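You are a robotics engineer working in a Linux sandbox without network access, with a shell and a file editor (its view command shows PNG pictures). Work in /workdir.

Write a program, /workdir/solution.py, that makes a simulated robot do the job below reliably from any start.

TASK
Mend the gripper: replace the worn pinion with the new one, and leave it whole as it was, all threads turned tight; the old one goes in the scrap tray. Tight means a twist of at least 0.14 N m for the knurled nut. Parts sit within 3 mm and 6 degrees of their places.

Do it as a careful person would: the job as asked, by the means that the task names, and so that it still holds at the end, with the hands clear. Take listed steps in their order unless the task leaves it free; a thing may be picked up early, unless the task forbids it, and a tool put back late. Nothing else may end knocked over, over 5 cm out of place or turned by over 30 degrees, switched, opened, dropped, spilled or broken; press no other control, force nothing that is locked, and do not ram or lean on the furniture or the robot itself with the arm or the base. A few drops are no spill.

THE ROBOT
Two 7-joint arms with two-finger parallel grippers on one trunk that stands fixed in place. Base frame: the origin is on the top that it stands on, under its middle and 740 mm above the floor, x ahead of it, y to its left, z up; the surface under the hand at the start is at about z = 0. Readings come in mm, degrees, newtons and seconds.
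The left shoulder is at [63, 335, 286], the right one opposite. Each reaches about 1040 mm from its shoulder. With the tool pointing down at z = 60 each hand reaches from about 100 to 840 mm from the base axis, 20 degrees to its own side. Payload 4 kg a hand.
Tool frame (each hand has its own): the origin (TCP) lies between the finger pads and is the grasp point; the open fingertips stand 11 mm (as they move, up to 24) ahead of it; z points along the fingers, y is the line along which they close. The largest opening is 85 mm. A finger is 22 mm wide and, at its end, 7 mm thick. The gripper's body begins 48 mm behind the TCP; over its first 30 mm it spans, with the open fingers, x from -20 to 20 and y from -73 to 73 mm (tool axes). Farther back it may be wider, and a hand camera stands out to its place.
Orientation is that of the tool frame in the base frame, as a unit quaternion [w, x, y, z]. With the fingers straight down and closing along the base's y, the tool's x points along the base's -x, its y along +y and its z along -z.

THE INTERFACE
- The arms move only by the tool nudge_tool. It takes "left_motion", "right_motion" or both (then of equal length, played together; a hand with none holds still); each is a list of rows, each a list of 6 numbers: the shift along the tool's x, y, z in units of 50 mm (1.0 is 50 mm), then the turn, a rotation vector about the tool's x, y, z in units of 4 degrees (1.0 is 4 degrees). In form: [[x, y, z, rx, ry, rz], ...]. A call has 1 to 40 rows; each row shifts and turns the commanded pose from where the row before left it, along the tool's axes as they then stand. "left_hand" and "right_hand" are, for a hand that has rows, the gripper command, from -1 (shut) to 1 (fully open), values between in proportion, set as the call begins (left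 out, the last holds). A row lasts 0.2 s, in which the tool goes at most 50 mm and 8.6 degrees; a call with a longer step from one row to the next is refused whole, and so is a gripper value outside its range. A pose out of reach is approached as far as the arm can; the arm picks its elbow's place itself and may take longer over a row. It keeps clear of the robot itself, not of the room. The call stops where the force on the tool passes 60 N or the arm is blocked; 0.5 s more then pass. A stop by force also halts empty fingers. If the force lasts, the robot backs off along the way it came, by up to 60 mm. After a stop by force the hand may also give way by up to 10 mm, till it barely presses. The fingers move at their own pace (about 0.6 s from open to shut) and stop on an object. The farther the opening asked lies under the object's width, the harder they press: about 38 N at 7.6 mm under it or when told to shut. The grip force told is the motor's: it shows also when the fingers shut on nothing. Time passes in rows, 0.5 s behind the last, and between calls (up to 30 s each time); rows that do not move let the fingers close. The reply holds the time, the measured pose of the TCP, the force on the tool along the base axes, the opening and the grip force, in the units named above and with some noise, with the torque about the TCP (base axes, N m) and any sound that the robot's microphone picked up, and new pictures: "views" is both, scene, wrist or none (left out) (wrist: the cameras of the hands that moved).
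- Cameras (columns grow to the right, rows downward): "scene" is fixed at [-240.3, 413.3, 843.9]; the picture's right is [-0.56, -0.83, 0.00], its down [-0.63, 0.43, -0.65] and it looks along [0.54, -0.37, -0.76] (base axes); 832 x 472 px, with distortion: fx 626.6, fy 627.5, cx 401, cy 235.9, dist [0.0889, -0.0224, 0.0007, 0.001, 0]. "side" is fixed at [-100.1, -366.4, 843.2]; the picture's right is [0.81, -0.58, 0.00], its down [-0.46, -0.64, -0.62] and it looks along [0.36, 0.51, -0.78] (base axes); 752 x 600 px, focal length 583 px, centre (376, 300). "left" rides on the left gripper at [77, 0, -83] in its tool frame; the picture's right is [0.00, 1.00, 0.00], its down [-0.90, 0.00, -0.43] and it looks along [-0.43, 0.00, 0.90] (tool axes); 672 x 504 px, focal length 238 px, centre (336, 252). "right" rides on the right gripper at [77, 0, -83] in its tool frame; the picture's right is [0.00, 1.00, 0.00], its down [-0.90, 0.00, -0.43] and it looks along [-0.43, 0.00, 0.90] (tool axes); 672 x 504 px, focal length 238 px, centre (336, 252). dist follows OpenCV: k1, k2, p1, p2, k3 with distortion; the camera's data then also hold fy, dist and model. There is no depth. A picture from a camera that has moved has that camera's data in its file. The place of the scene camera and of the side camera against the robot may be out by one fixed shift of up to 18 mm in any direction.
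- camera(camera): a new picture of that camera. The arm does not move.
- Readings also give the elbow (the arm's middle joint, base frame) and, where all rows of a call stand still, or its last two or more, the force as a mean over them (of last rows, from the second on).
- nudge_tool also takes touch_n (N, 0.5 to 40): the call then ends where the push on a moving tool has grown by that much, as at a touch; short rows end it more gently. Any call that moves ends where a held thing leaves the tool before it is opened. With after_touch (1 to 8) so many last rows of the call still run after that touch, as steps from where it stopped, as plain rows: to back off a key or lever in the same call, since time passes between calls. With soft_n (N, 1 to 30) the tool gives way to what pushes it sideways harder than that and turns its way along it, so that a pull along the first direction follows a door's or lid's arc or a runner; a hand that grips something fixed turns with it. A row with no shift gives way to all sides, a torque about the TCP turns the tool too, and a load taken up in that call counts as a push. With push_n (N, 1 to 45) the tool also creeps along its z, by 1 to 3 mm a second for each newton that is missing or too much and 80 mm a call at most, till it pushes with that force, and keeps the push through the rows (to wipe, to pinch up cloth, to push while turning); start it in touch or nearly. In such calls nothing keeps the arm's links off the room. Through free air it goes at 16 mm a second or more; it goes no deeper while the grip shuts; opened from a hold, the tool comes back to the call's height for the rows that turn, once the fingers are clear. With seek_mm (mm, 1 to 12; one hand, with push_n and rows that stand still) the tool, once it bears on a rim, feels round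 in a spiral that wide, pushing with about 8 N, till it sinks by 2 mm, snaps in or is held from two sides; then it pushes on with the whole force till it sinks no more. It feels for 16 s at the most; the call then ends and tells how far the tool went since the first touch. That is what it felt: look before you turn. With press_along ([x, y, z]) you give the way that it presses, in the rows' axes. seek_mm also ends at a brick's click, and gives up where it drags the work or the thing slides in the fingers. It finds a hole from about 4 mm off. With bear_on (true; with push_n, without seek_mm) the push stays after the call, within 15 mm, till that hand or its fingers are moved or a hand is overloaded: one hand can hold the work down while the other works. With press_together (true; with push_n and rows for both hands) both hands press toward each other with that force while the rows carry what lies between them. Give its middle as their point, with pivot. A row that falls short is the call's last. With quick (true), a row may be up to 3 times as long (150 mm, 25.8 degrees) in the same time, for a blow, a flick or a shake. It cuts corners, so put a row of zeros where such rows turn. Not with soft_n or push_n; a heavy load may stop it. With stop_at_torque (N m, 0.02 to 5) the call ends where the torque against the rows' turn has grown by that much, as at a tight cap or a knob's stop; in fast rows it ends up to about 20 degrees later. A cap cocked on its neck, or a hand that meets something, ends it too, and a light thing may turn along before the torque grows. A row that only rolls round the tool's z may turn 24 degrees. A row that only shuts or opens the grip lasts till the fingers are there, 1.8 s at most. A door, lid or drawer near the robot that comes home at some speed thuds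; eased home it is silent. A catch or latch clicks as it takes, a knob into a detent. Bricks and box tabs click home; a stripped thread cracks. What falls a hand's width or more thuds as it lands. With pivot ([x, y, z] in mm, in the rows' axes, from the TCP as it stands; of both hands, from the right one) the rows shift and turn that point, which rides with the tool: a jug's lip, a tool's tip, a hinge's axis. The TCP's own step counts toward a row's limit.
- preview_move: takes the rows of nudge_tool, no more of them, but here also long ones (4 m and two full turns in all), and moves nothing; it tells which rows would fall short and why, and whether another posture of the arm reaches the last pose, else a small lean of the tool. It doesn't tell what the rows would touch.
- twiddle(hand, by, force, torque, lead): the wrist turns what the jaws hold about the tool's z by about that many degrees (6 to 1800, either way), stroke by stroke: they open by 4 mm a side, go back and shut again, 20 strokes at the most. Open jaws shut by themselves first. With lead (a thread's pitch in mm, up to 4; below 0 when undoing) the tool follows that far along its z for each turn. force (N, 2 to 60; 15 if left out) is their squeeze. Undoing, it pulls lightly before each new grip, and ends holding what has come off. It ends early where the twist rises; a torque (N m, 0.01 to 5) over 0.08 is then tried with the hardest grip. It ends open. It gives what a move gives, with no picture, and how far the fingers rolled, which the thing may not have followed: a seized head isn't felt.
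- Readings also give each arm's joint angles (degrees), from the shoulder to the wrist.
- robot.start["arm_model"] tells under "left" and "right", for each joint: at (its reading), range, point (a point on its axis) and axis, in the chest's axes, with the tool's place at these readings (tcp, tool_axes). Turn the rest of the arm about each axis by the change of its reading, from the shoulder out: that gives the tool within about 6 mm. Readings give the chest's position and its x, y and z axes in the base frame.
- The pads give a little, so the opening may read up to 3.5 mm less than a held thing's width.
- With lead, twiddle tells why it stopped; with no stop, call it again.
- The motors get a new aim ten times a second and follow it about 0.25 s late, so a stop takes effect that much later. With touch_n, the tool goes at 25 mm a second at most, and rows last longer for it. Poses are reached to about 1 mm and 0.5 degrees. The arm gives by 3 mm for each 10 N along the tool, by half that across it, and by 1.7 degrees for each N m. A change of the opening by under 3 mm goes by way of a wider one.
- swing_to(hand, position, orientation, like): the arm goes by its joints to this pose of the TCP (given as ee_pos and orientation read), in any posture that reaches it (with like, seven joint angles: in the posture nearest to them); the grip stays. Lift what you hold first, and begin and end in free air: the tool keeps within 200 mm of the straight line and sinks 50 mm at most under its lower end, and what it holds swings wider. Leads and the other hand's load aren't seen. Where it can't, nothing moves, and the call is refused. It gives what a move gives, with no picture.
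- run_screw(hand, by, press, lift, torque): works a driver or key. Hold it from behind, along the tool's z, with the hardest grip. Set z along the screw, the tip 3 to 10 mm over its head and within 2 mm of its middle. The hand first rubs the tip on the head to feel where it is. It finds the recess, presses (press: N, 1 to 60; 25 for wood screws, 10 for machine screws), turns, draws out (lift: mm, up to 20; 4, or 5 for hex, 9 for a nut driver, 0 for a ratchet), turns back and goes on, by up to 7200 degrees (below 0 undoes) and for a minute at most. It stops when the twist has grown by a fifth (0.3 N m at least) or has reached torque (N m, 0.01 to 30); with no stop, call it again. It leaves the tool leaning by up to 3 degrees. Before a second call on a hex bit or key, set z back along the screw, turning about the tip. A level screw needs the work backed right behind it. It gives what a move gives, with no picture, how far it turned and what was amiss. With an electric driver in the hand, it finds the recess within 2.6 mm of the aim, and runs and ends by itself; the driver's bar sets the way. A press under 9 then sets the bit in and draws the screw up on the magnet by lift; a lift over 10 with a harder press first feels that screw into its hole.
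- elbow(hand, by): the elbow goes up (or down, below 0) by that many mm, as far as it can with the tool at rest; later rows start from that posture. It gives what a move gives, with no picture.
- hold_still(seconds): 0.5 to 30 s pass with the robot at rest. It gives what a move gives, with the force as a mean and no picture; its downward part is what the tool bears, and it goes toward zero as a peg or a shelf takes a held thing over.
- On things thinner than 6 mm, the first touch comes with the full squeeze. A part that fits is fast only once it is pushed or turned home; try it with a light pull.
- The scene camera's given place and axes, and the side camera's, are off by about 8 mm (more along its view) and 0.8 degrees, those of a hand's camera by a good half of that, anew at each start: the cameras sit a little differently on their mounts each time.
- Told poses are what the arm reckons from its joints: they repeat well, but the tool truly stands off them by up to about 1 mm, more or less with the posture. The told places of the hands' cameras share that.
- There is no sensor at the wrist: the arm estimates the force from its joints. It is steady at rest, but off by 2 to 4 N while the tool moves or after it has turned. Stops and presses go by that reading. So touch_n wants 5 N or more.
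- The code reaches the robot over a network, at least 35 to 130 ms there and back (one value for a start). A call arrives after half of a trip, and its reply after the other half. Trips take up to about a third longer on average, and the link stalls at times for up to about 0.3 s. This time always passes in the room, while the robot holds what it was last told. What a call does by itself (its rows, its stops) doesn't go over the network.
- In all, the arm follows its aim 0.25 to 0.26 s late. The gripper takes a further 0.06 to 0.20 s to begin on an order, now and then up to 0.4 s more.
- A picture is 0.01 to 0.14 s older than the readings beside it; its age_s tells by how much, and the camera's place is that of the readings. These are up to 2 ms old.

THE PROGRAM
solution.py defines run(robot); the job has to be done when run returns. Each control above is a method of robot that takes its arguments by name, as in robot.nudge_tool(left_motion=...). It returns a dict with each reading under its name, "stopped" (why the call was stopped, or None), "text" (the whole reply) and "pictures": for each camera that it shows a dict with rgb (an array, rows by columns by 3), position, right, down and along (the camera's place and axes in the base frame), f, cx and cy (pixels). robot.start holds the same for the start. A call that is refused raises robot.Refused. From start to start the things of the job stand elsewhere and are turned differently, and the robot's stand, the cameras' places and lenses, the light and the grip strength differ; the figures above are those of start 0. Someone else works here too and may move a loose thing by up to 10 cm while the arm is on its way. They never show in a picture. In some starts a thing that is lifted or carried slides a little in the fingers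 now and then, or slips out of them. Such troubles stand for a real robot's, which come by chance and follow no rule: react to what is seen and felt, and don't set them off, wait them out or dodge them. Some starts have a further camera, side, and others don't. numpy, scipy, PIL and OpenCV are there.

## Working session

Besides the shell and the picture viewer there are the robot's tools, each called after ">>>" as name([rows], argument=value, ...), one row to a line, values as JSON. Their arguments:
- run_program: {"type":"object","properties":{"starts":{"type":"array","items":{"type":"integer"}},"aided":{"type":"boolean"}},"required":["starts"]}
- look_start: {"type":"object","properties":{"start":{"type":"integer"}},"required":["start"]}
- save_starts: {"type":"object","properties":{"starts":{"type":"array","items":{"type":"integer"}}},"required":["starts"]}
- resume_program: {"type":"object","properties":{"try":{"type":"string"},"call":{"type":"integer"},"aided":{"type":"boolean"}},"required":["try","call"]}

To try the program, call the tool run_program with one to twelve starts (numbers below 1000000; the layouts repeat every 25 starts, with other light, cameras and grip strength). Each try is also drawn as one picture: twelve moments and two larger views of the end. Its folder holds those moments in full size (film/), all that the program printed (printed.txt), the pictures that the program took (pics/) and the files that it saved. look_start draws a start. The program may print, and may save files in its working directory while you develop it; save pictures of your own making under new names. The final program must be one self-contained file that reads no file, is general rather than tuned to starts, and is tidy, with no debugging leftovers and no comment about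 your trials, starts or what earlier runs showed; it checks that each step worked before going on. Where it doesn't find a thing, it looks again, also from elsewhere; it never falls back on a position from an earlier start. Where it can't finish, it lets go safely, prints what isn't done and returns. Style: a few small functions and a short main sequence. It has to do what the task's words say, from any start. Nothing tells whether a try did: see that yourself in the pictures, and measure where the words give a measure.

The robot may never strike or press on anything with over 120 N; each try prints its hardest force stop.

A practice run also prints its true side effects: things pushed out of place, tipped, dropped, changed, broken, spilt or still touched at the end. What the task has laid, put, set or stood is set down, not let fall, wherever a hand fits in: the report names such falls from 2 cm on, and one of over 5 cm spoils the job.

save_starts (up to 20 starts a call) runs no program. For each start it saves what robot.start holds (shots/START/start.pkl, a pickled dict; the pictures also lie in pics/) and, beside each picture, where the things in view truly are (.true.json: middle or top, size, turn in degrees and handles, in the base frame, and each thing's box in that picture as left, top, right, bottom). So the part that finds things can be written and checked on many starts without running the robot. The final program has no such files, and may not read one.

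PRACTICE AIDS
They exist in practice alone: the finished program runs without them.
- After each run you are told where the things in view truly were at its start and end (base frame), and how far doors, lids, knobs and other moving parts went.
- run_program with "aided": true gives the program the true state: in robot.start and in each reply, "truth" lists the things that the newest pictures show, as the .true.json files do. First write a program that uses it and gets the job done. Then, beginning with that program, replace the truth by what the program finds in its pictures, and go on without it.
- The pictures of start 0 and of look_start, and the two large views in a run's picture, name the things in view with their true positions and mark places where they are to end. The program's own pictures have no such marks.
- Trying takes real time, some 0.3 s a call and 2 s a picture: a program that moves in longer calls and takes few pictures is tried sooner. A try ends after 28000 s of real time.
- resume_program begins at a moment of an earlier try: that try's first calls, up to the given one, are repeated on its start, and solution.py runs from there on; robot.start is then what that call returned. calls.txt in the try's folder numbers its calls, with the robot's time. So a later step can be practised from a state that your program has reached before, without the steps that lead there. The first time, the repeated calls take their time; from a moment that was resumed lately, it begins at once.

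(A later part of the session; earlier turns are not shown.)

```bash
cd /workdir; cat > mont.py <<'E'
import sys,cv2,numpy as np
def mont(files,out,cols=3,scale=1.0,labels=None):
    ims=[cv2.imread(f) if isinstance(f,str) else f for f in files]
    ims=[cv2.resize(i,None,fx=scale,fy=scale,interpolation=cv2.INTER_AREA if scale<1 else cv2.INTER_CUBIC) for i in ims]
    h=max(i.shape[0] for i in ims); w=max(i.shape[1] for i in ims)
    rows=(len(ims)+cols-1)//cols
    M=np.zeros((rows*h,cols*w,3),np.uint8)
    for k,i in enumerate(ims):
        i=i.copy()
        if labels is not None: cv2.putText(i,str(labels[k]),(4,18),0,0.6,(0,255,255),2)
        M[k//cols*h:k//cols*h+i.shape[0],k%cols*w:k%cols*w+i.shape[1]]=i
    cv2.imwrite(out,M)
E
mkdir -p v; python3 -c "
from mont import *
mont([f'shots/{s}/pics/000_side.png' for s in range(1,13)],'v/side1.png',4,0.66,list(range(1,13)))
mont([f'shots/{s}/pics/000_scene.png' for s in range(1,13)],'v/scene1.png',3,0.75,list(range(1,13)))
"
```

```text
(no output)
```

View /workdir/v/side1.png

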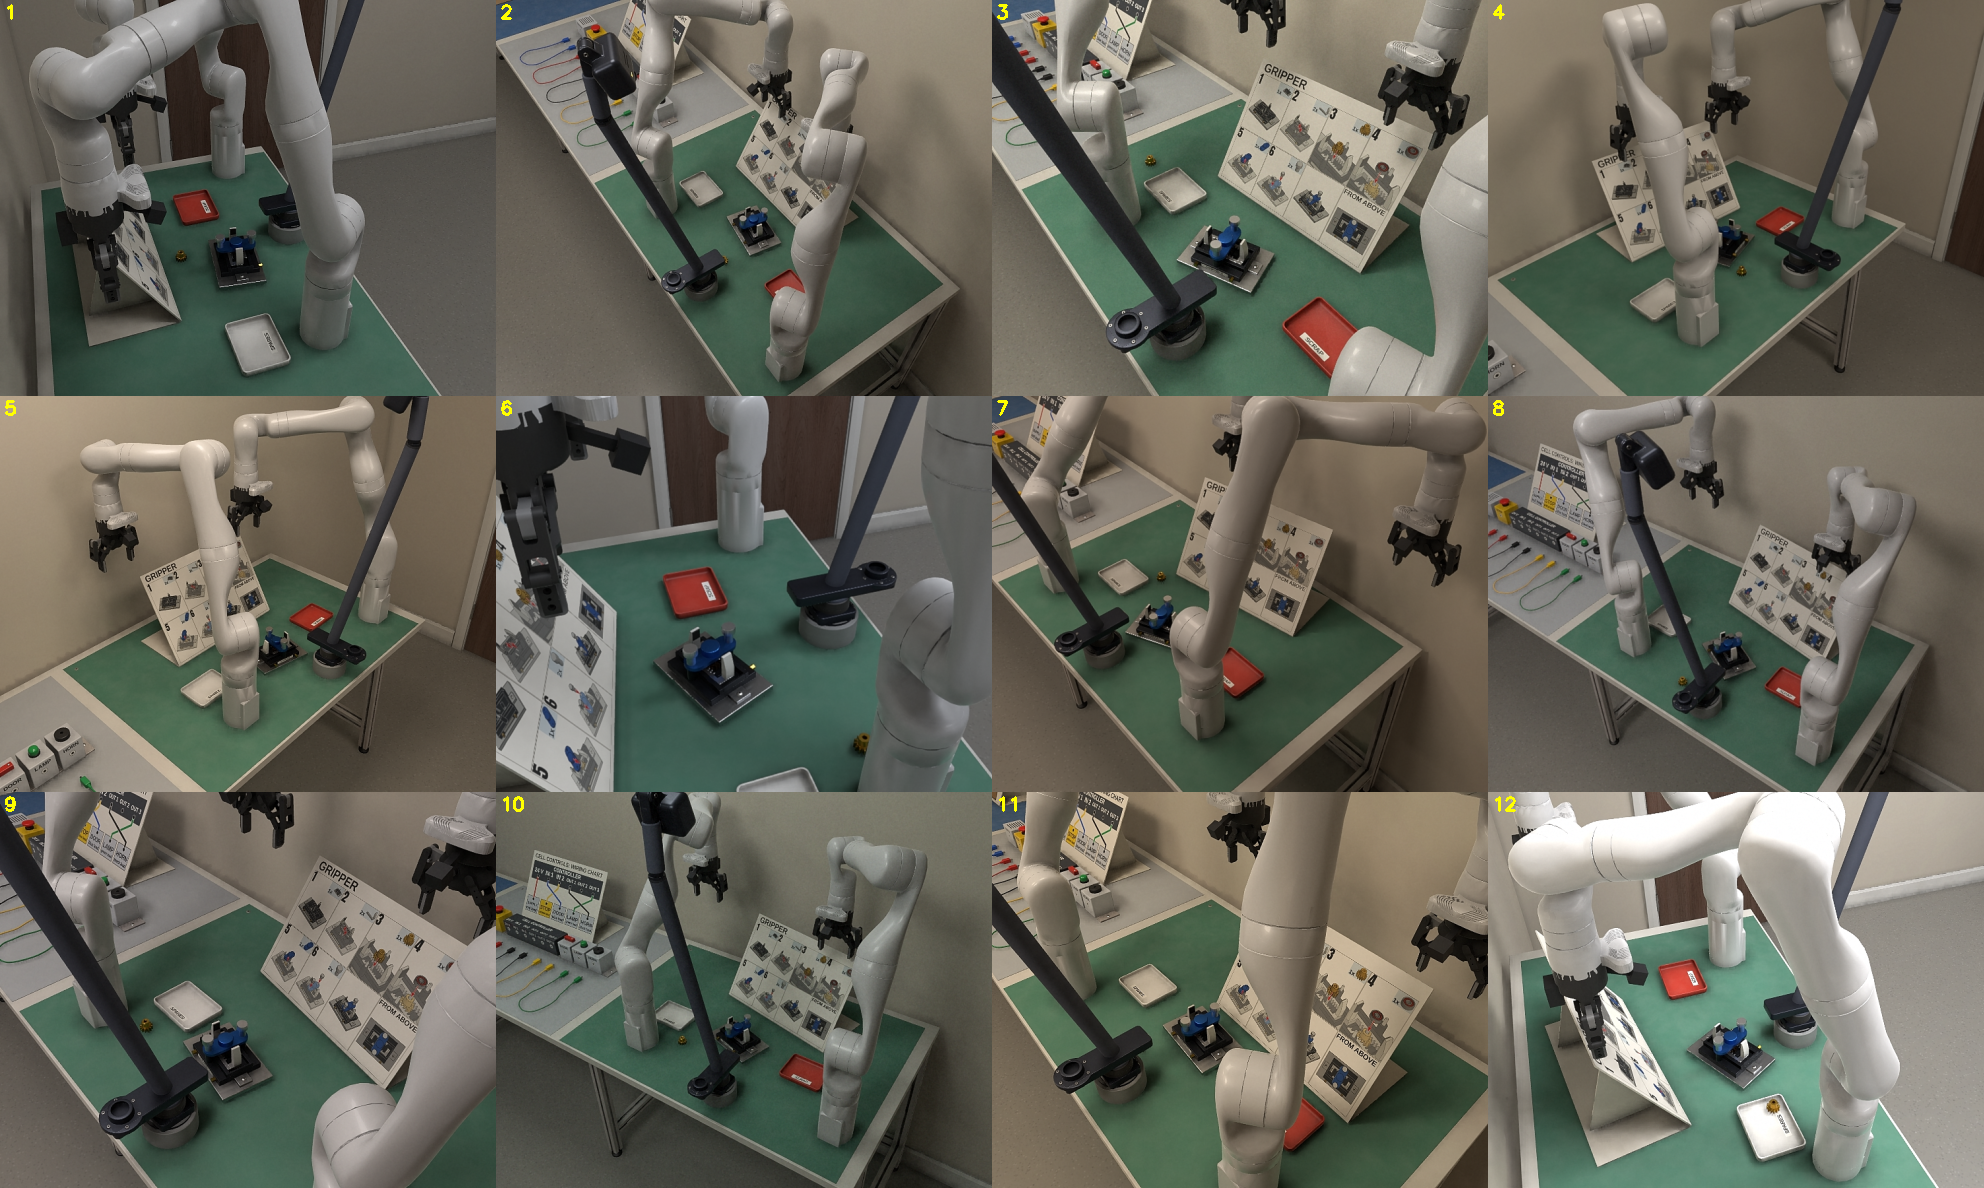

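View /workdir/v/scene1.png

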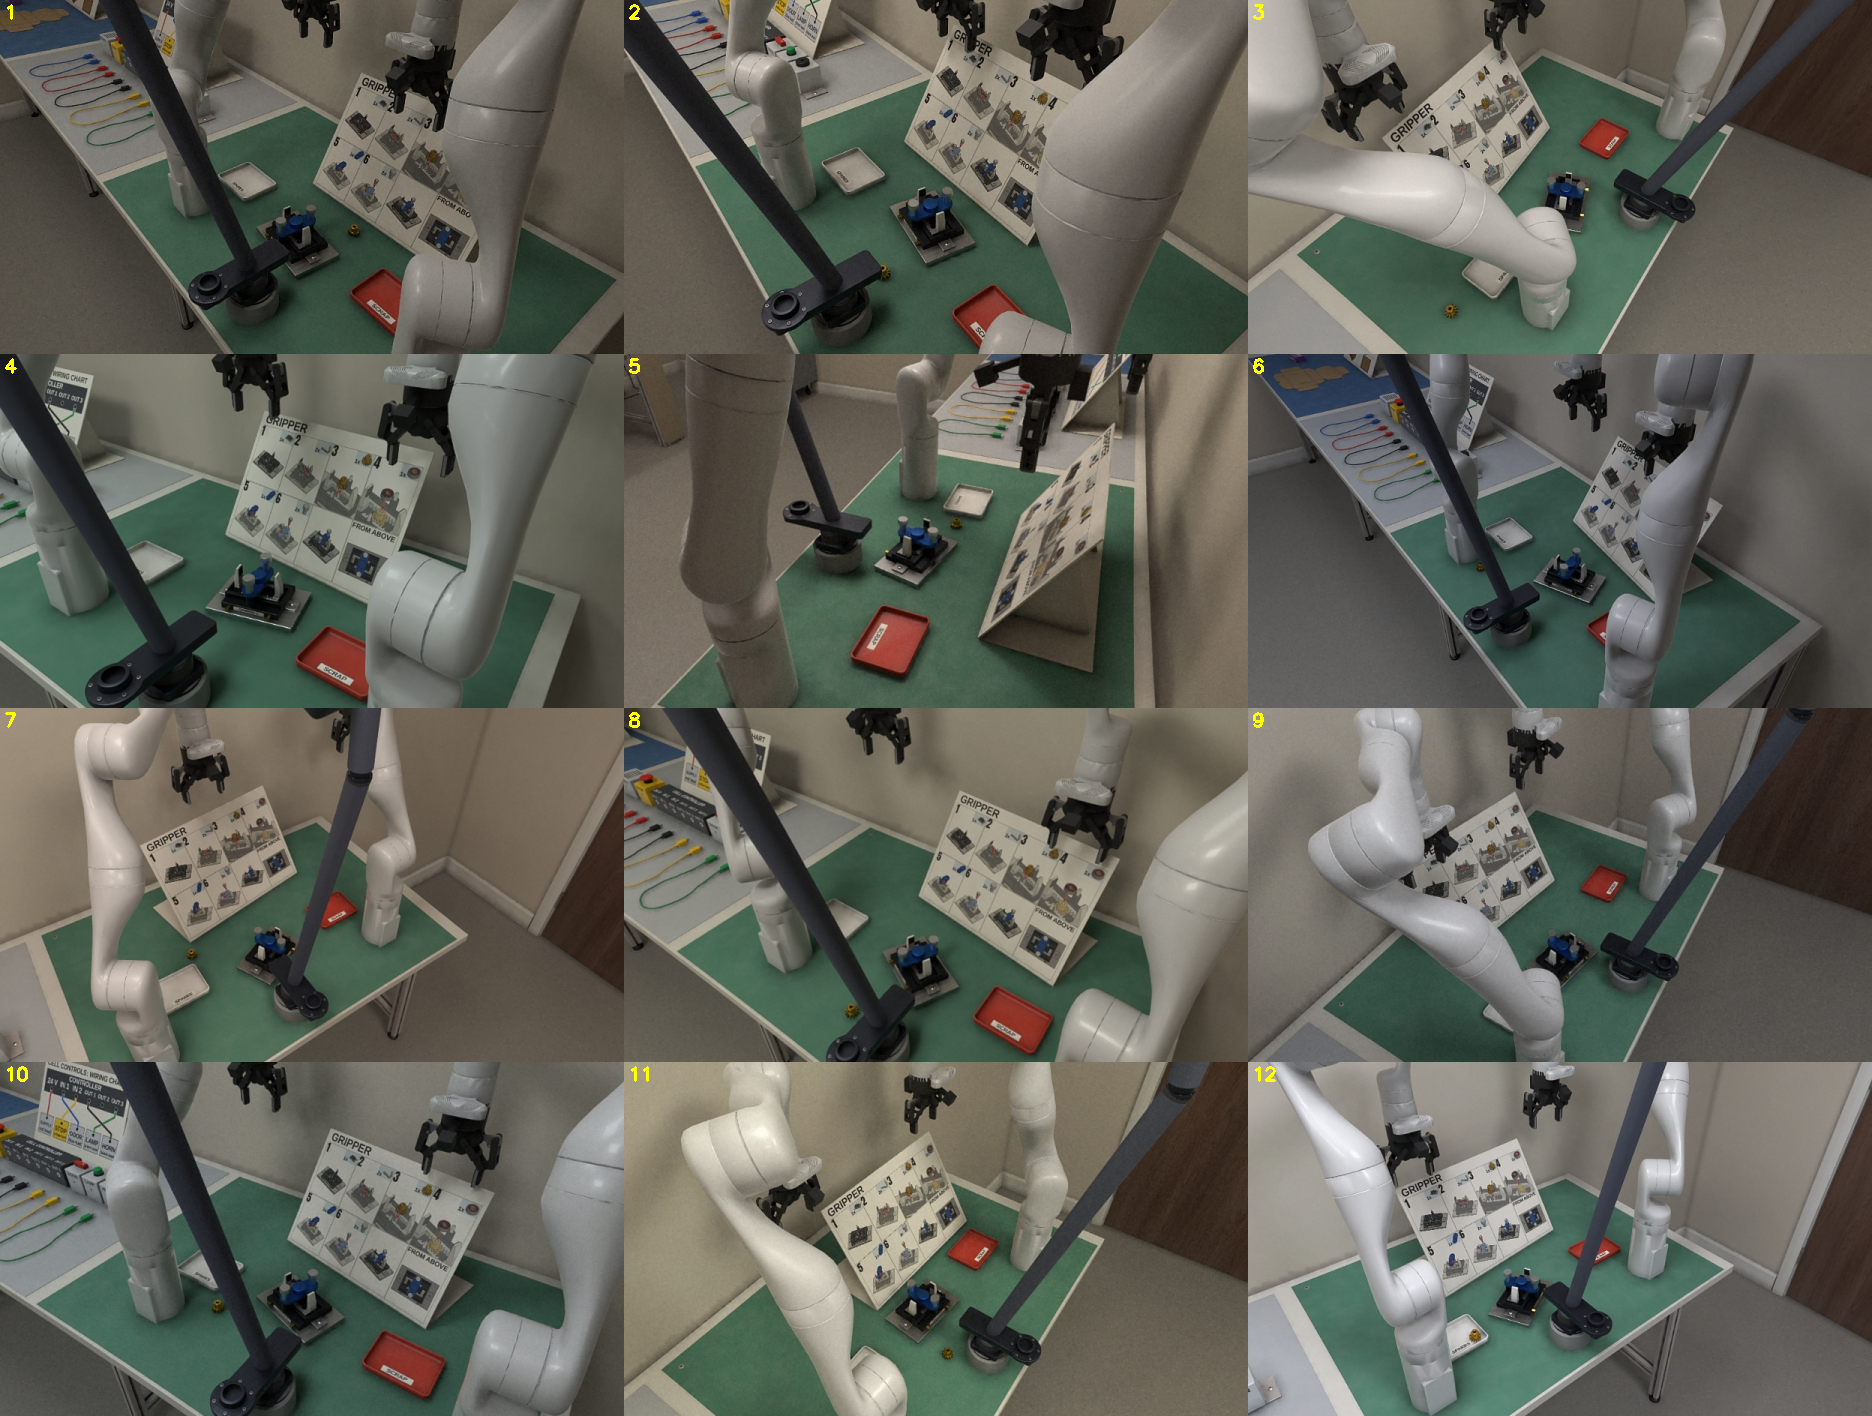

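```bash
cd /workdir; cat > base.py <<'E'
import numpy as np, cv2, pickle
from scipy.spatial.transform import Rotation as Rot

def quat_R(q): return Rot.from_quat([q[1],q[2],q[3],q[0]]).as_matrix()
def R_quat(R):
    x,y,z,w=Rot.from_matrix(R).as_quat(); return [float(w),float(x),float(y),float(z)]
def Rz(a): return Rot.from_euler('z',a,degrees=True).as_matrix()
def Ry(a): return Rot.from_euler('y',a,degrees=True).as_matrix()
def Rx(a): return Rot.from_euler('x',a,degrees=True).as_matrix()
DOWN=np.diag([-1.,1,-1])
def down(yaw=0,pitch=0): return Rz(yaw)@Ry(-pitch)@DOWN

def rows_to(p0,R0,p1,R1,step=30,turn=7.5):
    p0=np.array(p0,float);p1=np.array(p1,float)
    rv=Rot.from_matrix(R0.T@R1).as_rotvec()
    n=max(1,int(np.ceil(np.linalg.norm(p1-p0)/step)),int(np.ceil(np.degrees(np.linalg.norm(rv))/turn)))
    out=[]
    for i in range(n):
        R=R0@Rot.from_rotvec(rv*i/n).as_matrix()
        out.append([float(v) for v in np.r_[R.T@(p1-p0)/n/50,np.degrees(rv)/n/4]])
    return out

class Arm:
    def __init__(s,robot,side):
        s.robot=robot;s.side=side;s.r=robot.start
    @property
    def p(s): return np.array(s.r[s.side+'_ee_pos'])
    @property
    def R(s): return quat_R(s.r[s.side+'_orientation'])
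    def call(s,rows,grip=None,**kw):
        a={s.side+'_motion':rows}
        if grip is not None: a[s.side+'_hand']=float(grip)
        s.r=s.robot.nudge_tool(**a,**kw); return s.r
    def go(s,p,R=None,gap=None,step=30,turn=7.5,**kw):
        R=s.R if R is None else R
        rows=rows_to(s.p,s.R,p,R,step,turn)
        grip=None if gap is None else gap/42.5-1
        while len(rows)>40:
            s.call(rows[:40],grip); rows=rows[40:]
        r=s.call(rows,grip,**kw)
        s.log('go',np.round(p,1))
        return r
    def log(s,*a):
        r=s.r;k=s.side
        print(*a,'| t',r['clock'],r[k+'_ee_pos'],r[k+'_orientation'],'F',r[k+'_force'],'M',r[k+'_moment'],'gap',r[k+'_finger_gap'],r[k+'_finger_force'],'J',r[k+'_joint angles'],r['stopped'])
def thing(r,name):
    return [t for t in r['truth'] if t['name']==name and 'centre' in t]
E
cat > mk.sh <<'E'
#!/bin/bash
cat "$@" > /workdir/solution.py
E
chmod +x mk.sh
cat > e1.py <<'E'
def run(robot):
    print(robot.start['truth'])
    a=Arm(robot,'right')
    H=np.array([216,82,0.])
    # leaflet
    a.go([340,20,330],down(10,0))
    a.go([330,30,230],down(10,10),views='wrist')
    print(a.r['text'])
    a.go([350,10,200],down(10,20),views='wrist')
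    a.go([330,110,200],down(10,20),views='wrist')
    a.go([320,190,200],down(10,20),views='wrist')
    a.go([330,110,130],down(10,10),views='wrist')
    a.go([340,10,130],down(10,10),views='wrist')
    a.go(H+[0,0,200],down(41),views='wrist')
    a.go(H+[0,0,130],down(41),views='wrist')
    a.go(H+[0,0,115],down(41),views='wrist')
    a.go(H+[0,0,115],down(-49),views='wrist')
    a.go(H+[0,0,115],down(-100),views='wrist')
    a.go(H+[0,0,200],down(0),views='both')
E
./mk.sh base.py e1.py
```

```text
(no output)
```

>>> run_program(starts=[0], aided=true)

```text
start 0: the program ran to its end; ended at 22 s after 13 calls; force stops 0; side effects: none; picture: runs/003_start0/film.png
truly, at the start (base frame, mm): gripper housing middle [216.0, 82.0, 34.0], turned -49.0 degrees; finger rack middle [217.0, 71.0, 52.0], turned -49.0 degrees; finger rack middle [214.0, 94.0, 52.0], turned 131.0 degrees; pinion middle [31.0, 81.0, 11.0], turned 100.0 degrees; bearing bridge middle [216.0, 82.0, 61.0], turned -49.0 degrees; knurled nut middle [188.0, 58.0, 73.0], turned -49.0 degrees; knurled nut middle [244.0, 107.0, 73.0], turned -49.0 degrees; worn pinion middle [216.0, 82.0, 37.0], turned -49.0 degrees; scrap tray top [200.0, -170.0, 4.0], turned 90.0 degrees; leaflet middle [466.0, 99.0, 133.0], turned -80.0 degrees; scrap tray middle [200.0, -170.0, 8.0], turned -90.0 degrees; spares dish middle [200.0, 320.0, 8.0], turned -90.0 degrees
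truly, at the end (base frame, mm): gripper housing middle [216.0, 82.0, 34.0], turned -49.0 degrees; finger rack middle [217.0, 71.0, 52.0], turned -49.0 degrees; finger rack middle [214.0, 94.0, 52.0], turned 131.0 degrees; pinion middle [31.0, 81.0, 11.0], turned 100.0 degrees; bearing bridge middle [216.0, 82.0, 61.0], turned -49.0 degrees; knurled nut middle [188.0, 58.0, 73.0], turned -49.0 degrees; knurled nut middle [244.0, 107.0, 73.0], turned -49.0 degrees; worn pinion middle [216.0, 82.0, 37.0], turned -49.0 degrees; scrap tray top [200.0, -170.0, 4.0], turned 90.0 degrees; leaflet middle [466.0, 99.0, 133.0], turned -80.0 degrees; spares dish middle [200.0, 320.0, 8.0], turned -90.0 degrees; scrap tray middle [200.0, -170.0, 8.0], turned -90.0 degrees
0, 227.9, 648.1]
right_ee_pos: [330.3, 30.0, 230.5]
right_orientation: [0.088, -0.087, 0.992, 0.007]
right_force: [-1.0, -0.1, -0.6]
right_moment: [-0.04, -0.09, -0.23]
right_finger_gap: 85.2
right_finger_force: 0.1
right_joint angles: [48.9, 19.5, -12.4, 99.1, 14.4, 56.2, 122.2]
right_elbow: [156.1, -229.0, 682.9]
right joints allow a turn about the tool's z of: [350.0, -100.0]
chest position: [0.1, -0.1, 285.8]
chest axes: [[1.0, 0.0, 0.0], [0.0, 1.0, 0.0], [0.0, 0.0, 1.0]]
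go [350  10 200] | t 3.8 [350.2, 10.0, 200.1] [0.174, -0.085, 0.981, 0.017] F [-1.6, -0.5, -0.6] M [0.1, -0.19, -0.07] gap 85.2 0.1 J [53.5, 17.7, -7.9, 111.1, 27.3, 41.4, 110.1] None
go [330 110 200] | t 5.2 [329.7, 110.7, 200.0] [0.17, -0.089, 0.981, 0.013] F [-1.3, -1.9, -1.1] M [0.39, -0.26, 0.13] gap 85.2 0.1 J [63.0, 27.3, -7.8, 95.5, 27.1, 50.5, 104.6] None
go [320 190 200] | t 6.5 [320.0, 189.5, 199.5] [0.173, -0.083, 0.981, 0.016] F [-1.5, -1.0, -1.4] M [0.07, -0.12, 0.03] gap 85.2 0.0 J [67.6, 35.7, -8.5, 80.7, 27.3, 57.8, 102.1] None
go [330 110 130] | t 7.9 [329.9, 110.2, 130.4] [0.089, -0.089, 0.992, 0.009] F [-0.2, -0.3, -0.3] M [0.0, 0.07, -0.08] gap 85.2 0.0 J [55.5, 35.1, -11.9, 94.5, 21.0, 46.7, 111.4] None
go [340  10 130] | t 9.6 [340.3, 9.1, 130.3] [0.087, -0.086, 0.992, 0.007] F [0.1, -0.2, -0.7] M [0.1, 0.08, -0.02] gap 85.2 0.0 J [46.8, 26.9, -11.7, 110.1, 20.5, 38.5, 117.4] None
go [216.  82. 200.] | t 11.7 [216.1, 83.2, 200.5] [-0.003, -0.351, 0.936, 0.0] F [1.0, -1.1, 0.1] M [0.16, 0.26, -0.25] gap 85.2 0.2 J [50.3, 26.9, -27.2, 95.6, 13.4, 61.0, 139.5] None
go [216.  82. 130.] | t 12.9 [216.5, 80.8, 129.0] [0.0, -0.35, 0.937, 0.001] F [-0.5, -1.1, -0.5] M [0.17, -0.11, -0.14] gap 85.2 0.0 J [51.6, 32.4, -25.4, 102.3, 17.6, 49.1, 135.8] None
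go [216.  82. 115.] | t 13.8 [216.2, 83.1, 115.5] [0.003, -0.35, 0.937, -0.002] F [-0.2, -0.7, -1.1] M [0.17, -0.01, -0.13] gap 85.2 0.3 J [52.8, 33.9, -24.6, 102.8, 18.9, 47.4, 134.4] None
go [216.  82. 115.] | t 16.8 [216.0, 81.3, 115.6] [-0.001, 0.416, 0.909, 0.0] F [1.6, 3.4, -1.8] M [-0.48, 0.19, 0.1] gap 85.2 0.1 J [69.0, 31.0, 0.0, 103.8, -0.2, 45.2, 62.0] None
go [216.  82. 115.] | t 18.9 [216.3, 82.5, 115.1] [-0.003, 0.765, 0.644, 0.0] F [2.4, 4.8, -0.5] M [-0.54, 0.31, 0.2] gap 85.2 0.1 J [78.7, 31.3, 14.2, 104.1, -10.7, 45.8, 21.2] None
go [216.  82. 200.] | t 22.3 [216.0, 82.9, 200.2] [0.0, 0.0, 1.0, 0.0] F [0.7, 0.6, -1.6] M [0.08, 0.18, -0.14] gap 85.2 0.0 J [60.8, 24.6, -11.9, 96.5, 5.8, 59.4, 105.5] None
```

```bash
cd /workdir; ls runs/003_start0 runs/003_start0/pics; cat runs/003_start0/calls.txt; head -c 5000 runs/003_start0/printed.txt | tail -c 3000; python3 -c "
from mont import *
import glob
f=sorted(glob.glob('runs/003_start0/pics/*right.png'))
print(f)
mont(f[1:7],'v/a.png',3,1.0)
mont(f[7:],'v/b.png',3,1.0)
"
```

```text
runs/003_start0:
calls.txt
film
film.png
pics
printed.txt
solution.py

runs/003_start0/pics:
000_left.json
000_left.png
000_right.json
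000_right.png
000_scene.json
000_scene.png
000_side.json
000_side.png
002_right.json
002_right.png
003_right.json
003_right.png
004_right.json
004_right.png
006_right.json
006_right.png
007_right.json
007_right.png
008_right.json
008_right.png
009_right.json
009_right.png
011_right.json
011_right.png
012_right.json
012_right.png
013_right.json
013_right.png
015_right.json
015_right.png
016_right.json
016_right.png
016_scene.json
016_scene.png
1 1.3 s nudge_tool
2 2.8 s nudge_tool
3 3.8 s nudge_tool
4 5.2 s nudge_tool
5 6.5 s nudge_tool
6 7.9 s nudge_tool
7 9.6 s nudge_tool
8 11.7 s nudge_tool
9 12.9 s nudge_tool
10 13.8 s nudge_tool
11 16.8 s nudge_tool
12 18.9 s nudge_tool
13 22.3 s nudge_tool
.8, -12.6, 78.7, 4.3, 82.2, 134.6] None
go [330  30 230] | t 2.8 [330.3, 30.0, 230.5] [0.088, -0.087, 0.992, 0.007] F [-1.0, -0.1, -0.6] M [-0.04, -0.09, -0.23] gap 85.2 0.1 J [48.9, 19.5, -12.4, 99.1, 14.4, 56.2, 122.2] None
clock: 2.8
left_ee_pos: [496.9, 418.3, 305.4]
left_orientation: [0.0, 0.0, 1.0, 0.0]
left_force: [0.1, -1.6, -0.2]
left_moment: [0.21, 0.24, 0.01]
left_finger_gap: 85.2
left_finger_force: 0.1
left_joint angles: [30.9, 29.8, 69.5, 84.8, -27.9, 84.5, -141.4]
left_elbow: [249.0, 227.9, 648.1]
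right_ee_pos: [330.3, 30.0, 230.5]
right_orientation: [0.088, -0.087, 0.992, 0.007]
right_force: [-1.0, -0.1, -0.6]
right_moment: [-0.04, -0.09, -0.23]
right_finger_gap: 85.2
right_finger_force: 0.1
right_joint angles: [48.9, 19.5, -12.4, 99.1, 14.4, 56.2, 122.2]
right_elbow: [156.1, -229.0, 682.9]
right joints allow a turn about the tool's z of: [350.0, -100.0]
chest position: [0.1, -0.1, 285.8]
chest axes: [[1.0, 0.0, 0.0], [0.0, 1.0, 0.0], [0.0, 0.0, 1.0]]
go [350  10 200] | t 3.8 [350.2, 10.0, 200.1] [0.174, -0.085, 0.981, 0.017] F [-1.6, -0.5, -0.6] M [0.1, -0.19, -0.07] gap 85.2 0.1 J [53.5, 17.7, -7.9, 111.1, 27.3, 41.4, 110.1] None
go [330 110 200] | t 5.2 [329.7, 110.7, 200.0] [0.17, -0.089, 0.981, 0.013] F [-1.3, -1.9, -1.1] M [0.39, -0.26, 0.13] gap 85.2 0.1 J [63.0, 27.3, -7.8, 95.5, 27.1, 50.5, 104.6] None
go [320 190 200] | t 6.5 [320.0, 189.5, 199.5] [0.173, -0.083, 0.981, 0.016] F [-1.5, -1.0, -1.4] M [0.07, -0.12, 0.03] gap 85.2 0.0 J [67.6, 35.7, -8.5, 80.7, 27.3, 57.8, 102.1] None
go [330 110 130] | t 7.9 [329.9, 110.2, 130.4] [0.089, -0.089, 0.992, 0.009] F [-0.2, -0.3, -0.3] M [0.0, 0.07, -0.08] gap 85.2 0.0 J [55.5, 35.1, -11.9, 94.5, 21.0, 46.7, 111.4] None
go [340  10 130] | t 9.6 [340.3, 9.1, 130.3] [0.087, -0.086, 0.992, 0.007] F [0.1, -0.2, -0.7] M [0.1, 0.08, -0.02] gap 85.2 0.0 J [46.8, 26.9, -11.7, 110.1, 20.5, 38.5, 117.4] None
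go [216.  82. 200.] | t 11.7 [216.1, 83.2, 200.5] [-0.003, -0.351, 0.936, 0.0] F [1.0, -1.1, 0.1] M [0.16, 0.26, -0.25] gap 85.2 0.2 J [50.3, 26.9, -27.2, 95.6, 13.4, 61.0, 139.5] None
go [216.  82. 130.] | t 12.9 [216.5, 80.8, 129.0] [0.0, -0.35, 0.937, 0.001] F [-0.5, -1.1, -0.5] M [0.17, -0.11, -0.14] gap 85.2 0.0 J [51.6, 32.4, -25.4, 102.3, 17.6, 49.1, 135.8] None
go [216.  82. 115.] | t 13.8 [216.2, 83.1, 115.5] [0.003, -0.35, 0.937, -0.002] F [-0.2, -0.7, -1.1] M [0.17, -0.01, -0.13] gap 85.2 0.3 J [52.8, 33.9, -24.6, 102.8, 18.9, 47.4, 134.4] None
go [216.  82. 115.] | t 16.8 [216.0, 81.3, 115.6] [-0.001, 0.416, 0.909, 0.0] F [1.6, 3.4, -1.8] M [-0.48, 0.19, 0.1] gap 85.2 0.1 J [69.0, 31.0, 0.0, 103.8, -0.2, 45.2, 62.0] None
go [216.  82. 115.] | t 18.9 [216.3, 82.5, 115.1] [-0.003, 0.765, 0.644, 0.0] F [2.4, 4.8, -0.5] M [-0.54, 0.31, 0.2] gap 85.2 0.1 J [78.7, 31.3, 14.2, 104.1, -10.7, 45.8, 21.2] None
go [216.  82. 200.] | t 22.3 [216.0, 82.9, 200.2] [0.0, 0.0, 1.0, 0.0] F [0.7, 0.6, -1.6] M [0.08, 0.18, -0.14] gap 85.2 0.0 J [60.8, 24.6, -11.9, 96.5, 5.8, 59.4, 105.5] None
['runs/003_start0/pics/000_right.png', 'runs/003_start0/pics/002_right.png', 'runs/003_start0/pics/003_right.png', 'runs/003_start0/pics/004_right.png', 'runs/003_start0/pics/006_right.png', 'runs/003_start0/pics/007_right.png', 'runs/003_start0/pics/008_right.png', 'runs/003_start0/pics/009_right.png', 'runs/003_start0/pics/011_right.png', 'runs/003_start0/pics/012_right.png', 'runs/003_start0/pics/013_right.png', 'runs/003_start0/pics/015_right.png', 'runs/003_start0/pics/016_right.png']
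```

View /workdir/v/a.png

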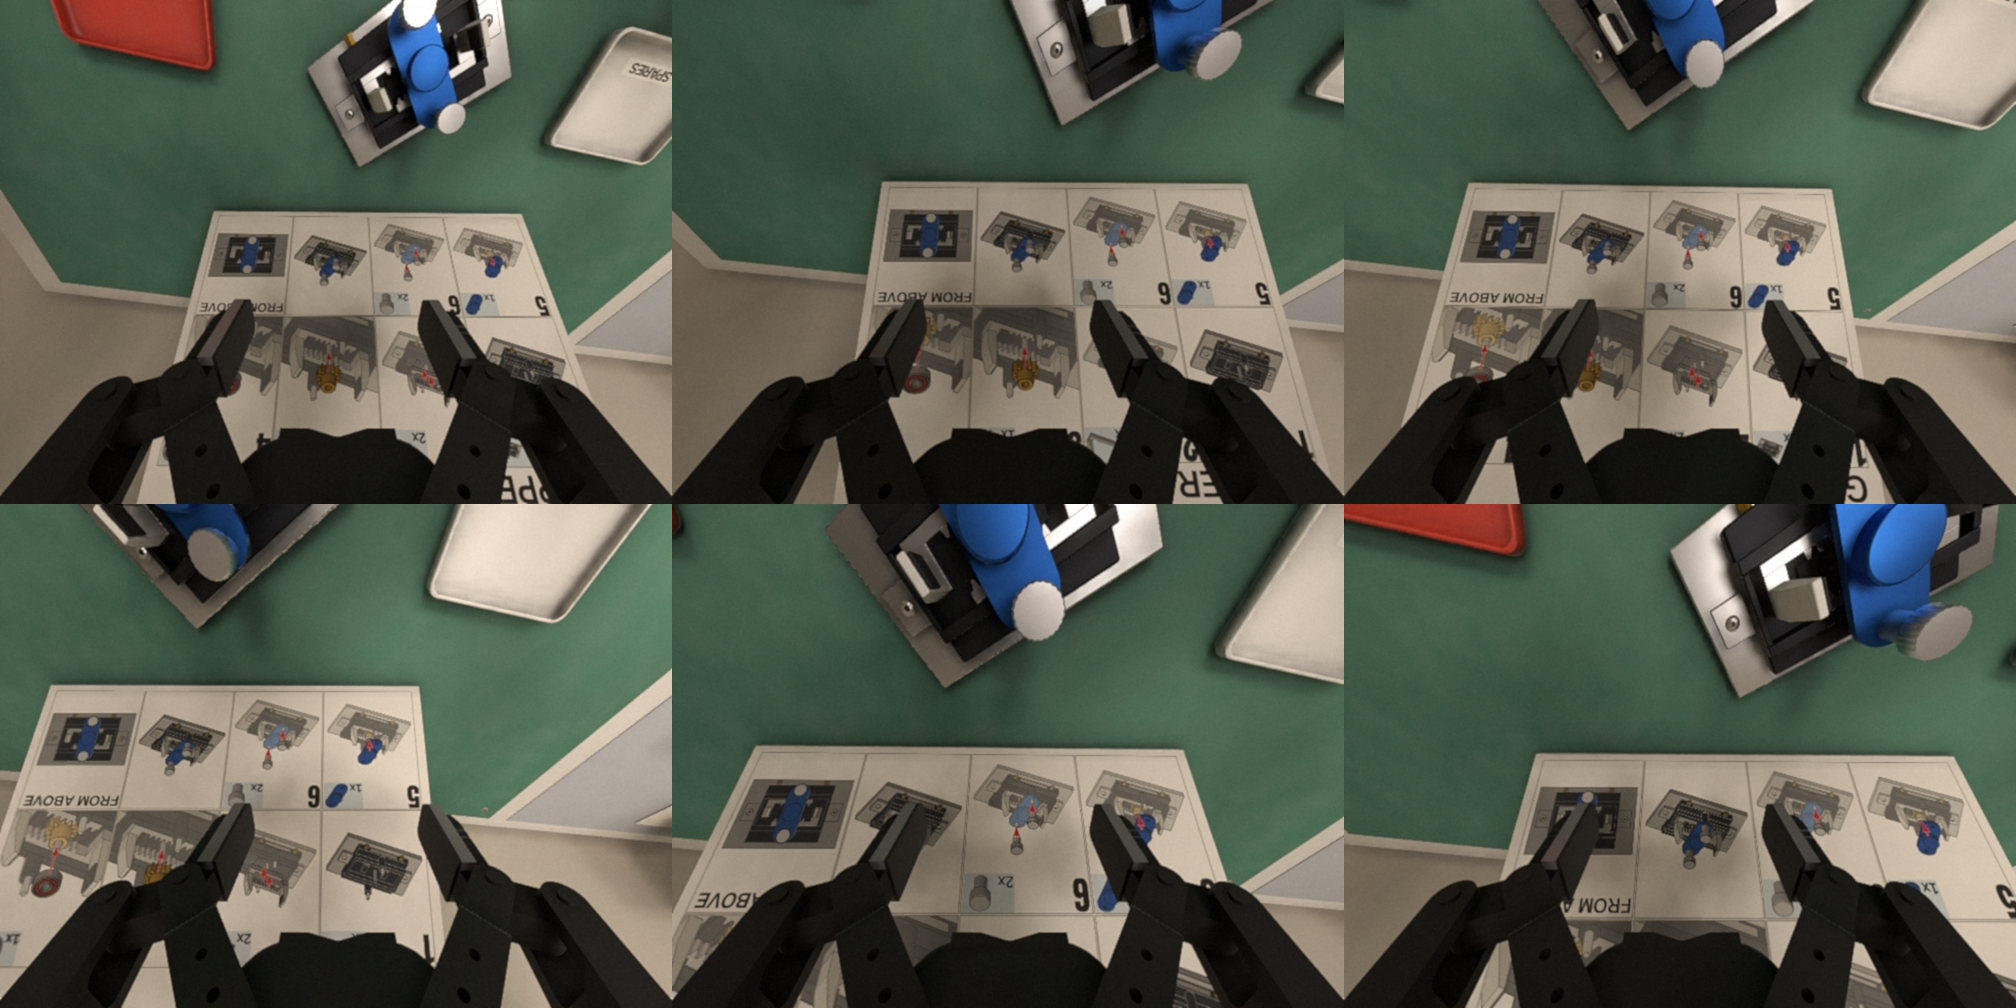

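View /workdir/v/b.png

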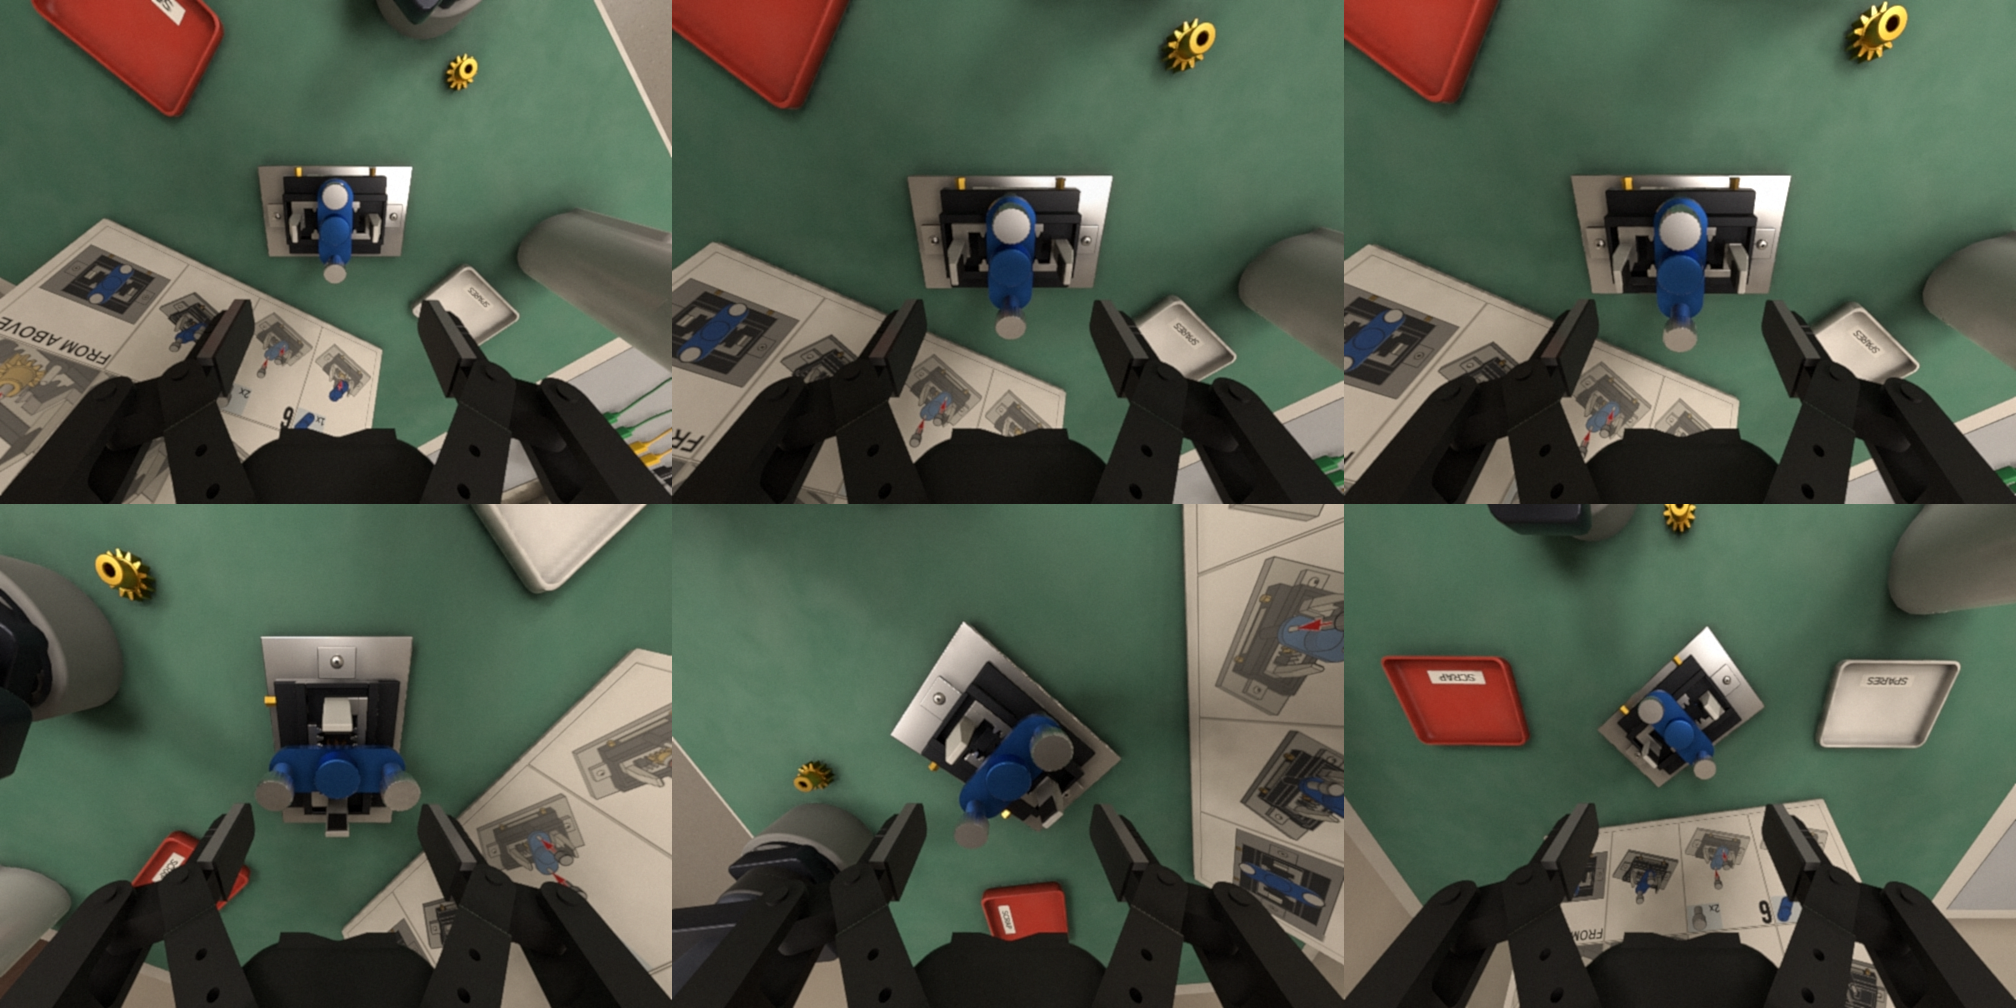

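```bash
cd /workdir; cat > e2.py <<'E'
def run(robot):
    a=Arm(robot,'right')
    H=np.array([216,82,0.])
    a.go([340,20,330],down(10,0))
    a.go([380,30,290],down(10,40))
    a.go([420,30,290],down(10,40),views='wrist')
    a.go([430,-50,290],down(10,40),views='wrist')
    a.go([400,130,290],down(10,40),views='wrist')
    a.go([330,130,250],down(10,10))
    N=np.array([244,107,0.])
    a.go(N+[0,0,130],down(41),gap=40,views='wrist')
    a.go(N+[0,0,95],down(41),views='wrist')
    a.go(N+[0,0,90],down(41),views='wrist')
    a.r=robot.twiddle(hand='right',by=-360,lead=-1.0); print(a.r['text'])
    robot.camera(camera='right')
    a.r=robot.twiddle(hand='right',by=-1800,lead=-1.0); print(a.r['text'])
    r=robot.camera(camera='right'); print(r['truth'])
E
./mk.sh base.py e2.py
```

```text
(no output)
```

>>> run_program(starts=[0], aided=true)

```text
start 0: the program ran to its end; ended at 117 s after 13 calls; force stops 0; side effects: none; picture: runs/004_start0/film.png
truly, at the start (base frame, mm): gripper housing middle [216.0, 82.0, 34.0], turned -49.0 degrees; finger rack middle [217.0, 71.0, 52.0], turned -49.0 degrees; finger rack middle [214.0, 94.0, 52.0], turned 131.0 degrees; pinion middle [31.0, 81.0, 11.0], turned 100.0 degrees; bearing bridge middle [216.0, 82.0, 61.0], turned -49.0 degrees; knurled nut middle [188.0, 58.0, 73.0], turned -49.0 degrees; knurled nut middle [244.0, 107.0, 73.0], turned -49.0 degrees; worn pinion middle [216.0, 82.0, 37.0], turned -49.0 degrees; scrap tray top [200.0, -170.0, 4.0], turned 90.0 degrees; leaflet middle [466.0, 99.0, 133.0], turned -80.0 degrees; scrap tray middle [200.0, -170.0, 8.0], turned -90.0 degrees; spares dish middle [200.0, 320.0, 8.0], turned -90.0 degrees
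truly, at the end (base frame, mm): gripper housing middle [216.0, 82.0, 34.0], turned -49.0 degrees; finger rack middle [217.0, 71.0, 52.0], turned -49.0 degrees; finger rack middle [214.0, 94.0, 52.0], turned 131.0 degrees; pinion middle [31.0, 81.0, 11.0], turned 100.0 degrees; bearing bridge middle [216.0, 82.0, 61.0], turned -49.0 degrees; knurled nut middle [188.0, 58.0, 73.0], turned -49.0 degrees; knurled nut middle [244.0, 107.0, 76.0], turned 0.0 degrees; worn pinion middle [216.0, 82.0, 37.0], turned -49.0 degrees; scrap tray top [200.0, -170.0, 4.0], turned 90.0 degrees; leaflet middle [466.0, 99.0, 133.0], turned -80.0 degrees; spares dish middle [200.0, 320.0, 8.0], turned -90.0 degrees; scrap tray middle [200.0, -170.0, 8.0], turned -90.0 degrees
5.8]
chest axes: [[1.0, 0.0, 0.0], [0.0, 1.0, 0.0], [0.0, 0.0, 1.0]]
fingers rolled: -360.0
strokes: 3
clock: 117.0
left_ee_pos: [496.7, 418.5, 305.3]
left_orientation: [0.0, 0.0, 1.0, 0.0]
left_force: [0.6, -0.8, -0.7]
left_mean force: [0.69, -1.06, -0.99]
left_moment: [-0.07, 0.15, 0.08]
left_finger_gap: 85.2
left_finger_force: 0.1
left_joint angles: [31.0, 29.8, 69.5, 84.9, -27.9, 84.4, -141.4]
left_elbow: [249.0, 227.9, 648.1]
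right_ee_pos: [243.6, 107.3, 94.7]
right_orientation: [0.0, 0.713, -0.701, 0.004]
right_force: [0.0, -2.9, 0.1]
right_mean force: [-0.05, -2.85, 0.17]
right_moment: [0.52, 0.03, -0.11]
right_finger_gap: 32.0
right_finger_force: 0.1
right_joint angles: [33.8, 52.5, -59.7, 96.3, 50.9, 62.8, 161.4]
right_elbow: [340.1, -153.0, 546.0]
chest position: [0.1, -0.1, 285.8]
chest axes: [[1.0, 0.0, 0.0], [0.0, 1.0, 0.0], [0.0, 0.0, 1.0]]
fingers rolled: -770.0
strokes: 5
[{'name': 'gripper housing', 'centre': [216.0, 82.0, 34.0], 'size': [170.0, 110.0, 67.0], 'yaw': -49.0, 'tilt': 0, 'foot_top_z': [0.0, 67.0]}, {'name': 'finger rack', 'centre': [217.0, 71.0, 52.0], 'size': [72.0, 29.0, 52.0], 'yaw': -49.0, 'tilt': 0, 'foot_top_z': [26.0, 78.0]}, {'name': 'finger rack', 'centre': [214.0, 94.0, 52.0], 'size': [72.0, 29.0, 52.0], 'yaw': 131.0, 'tilt': 0, 'foot_top_z': [26.0, 78.0]}, {'name': 'pinion', 'centre': [31.0, 81.0, 11.0], 'size': [28.0, 28.0, 22.0], 'yaw': 100.0, 'tilt': 0, 'foot_top_z': [0.0, 22.0]}, {'name': 'bearing bridge', 'centre': [216.0, 82.0, 61.0], 'size': [34.0, 94.0, 18.0], 'yaw': -49.0, 'tilt': 0, 'foot_top_z': [52.0, 70.0]}, {'name': 'knurled nut', 'centre': [188.0, 58.0, 73.0], 'size': [22.0, 22.0, 30.0], 'yaw': -49.0, 'tilt': 0, 'foot_top_z': [58.0, 88.0]}, {'name': 'knurled nut', 'centre': [244.0, 107.0, 76.0], 'size': [22.0, 22.0, 30.0], 'yaw': 0.0, 'tilt': 0, 'foot_top_z': [61.0, 91.0]}, {'name': 'worn pinion', 'centre': [216.0, 82.0, 37.0], 'size': [28.0, 28.0, 22.0], 'yaw': -49.0, 'tilt': 0, 'foot_top_z': [26.0, 48.0]}, {'name': 'scrap tray', 'top': [200.0, -170.0, 4.0], 'size': [120.0, 90.0], 'yaw': 90.0}, {'name': 'leaflet', 'centre': [466.0, 99.0, 133.0], 'size': [420.0, 193.0, 265.0], 'yaw': -80.0, 'tilt': 0, 'foot_top_z': [0.0, 265.0]}, {'name': 'spares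 dish', 'centre': [200.0, 320.0, 8.0], 'size': [130.0, 100.0, 16.0], 'yaw': -90.0, 'tilt': 0, 'foot_top_z': [0.0, 16.0]}, {'name': 'scrap tray', 'centre': [200.0, -170.0, 8.0], 'size': [130.0, 100.0, 16.0], 'yaw': -90.0, 'tilt': 0, 'foot_top_z': [0.0, 16.0]}]
```

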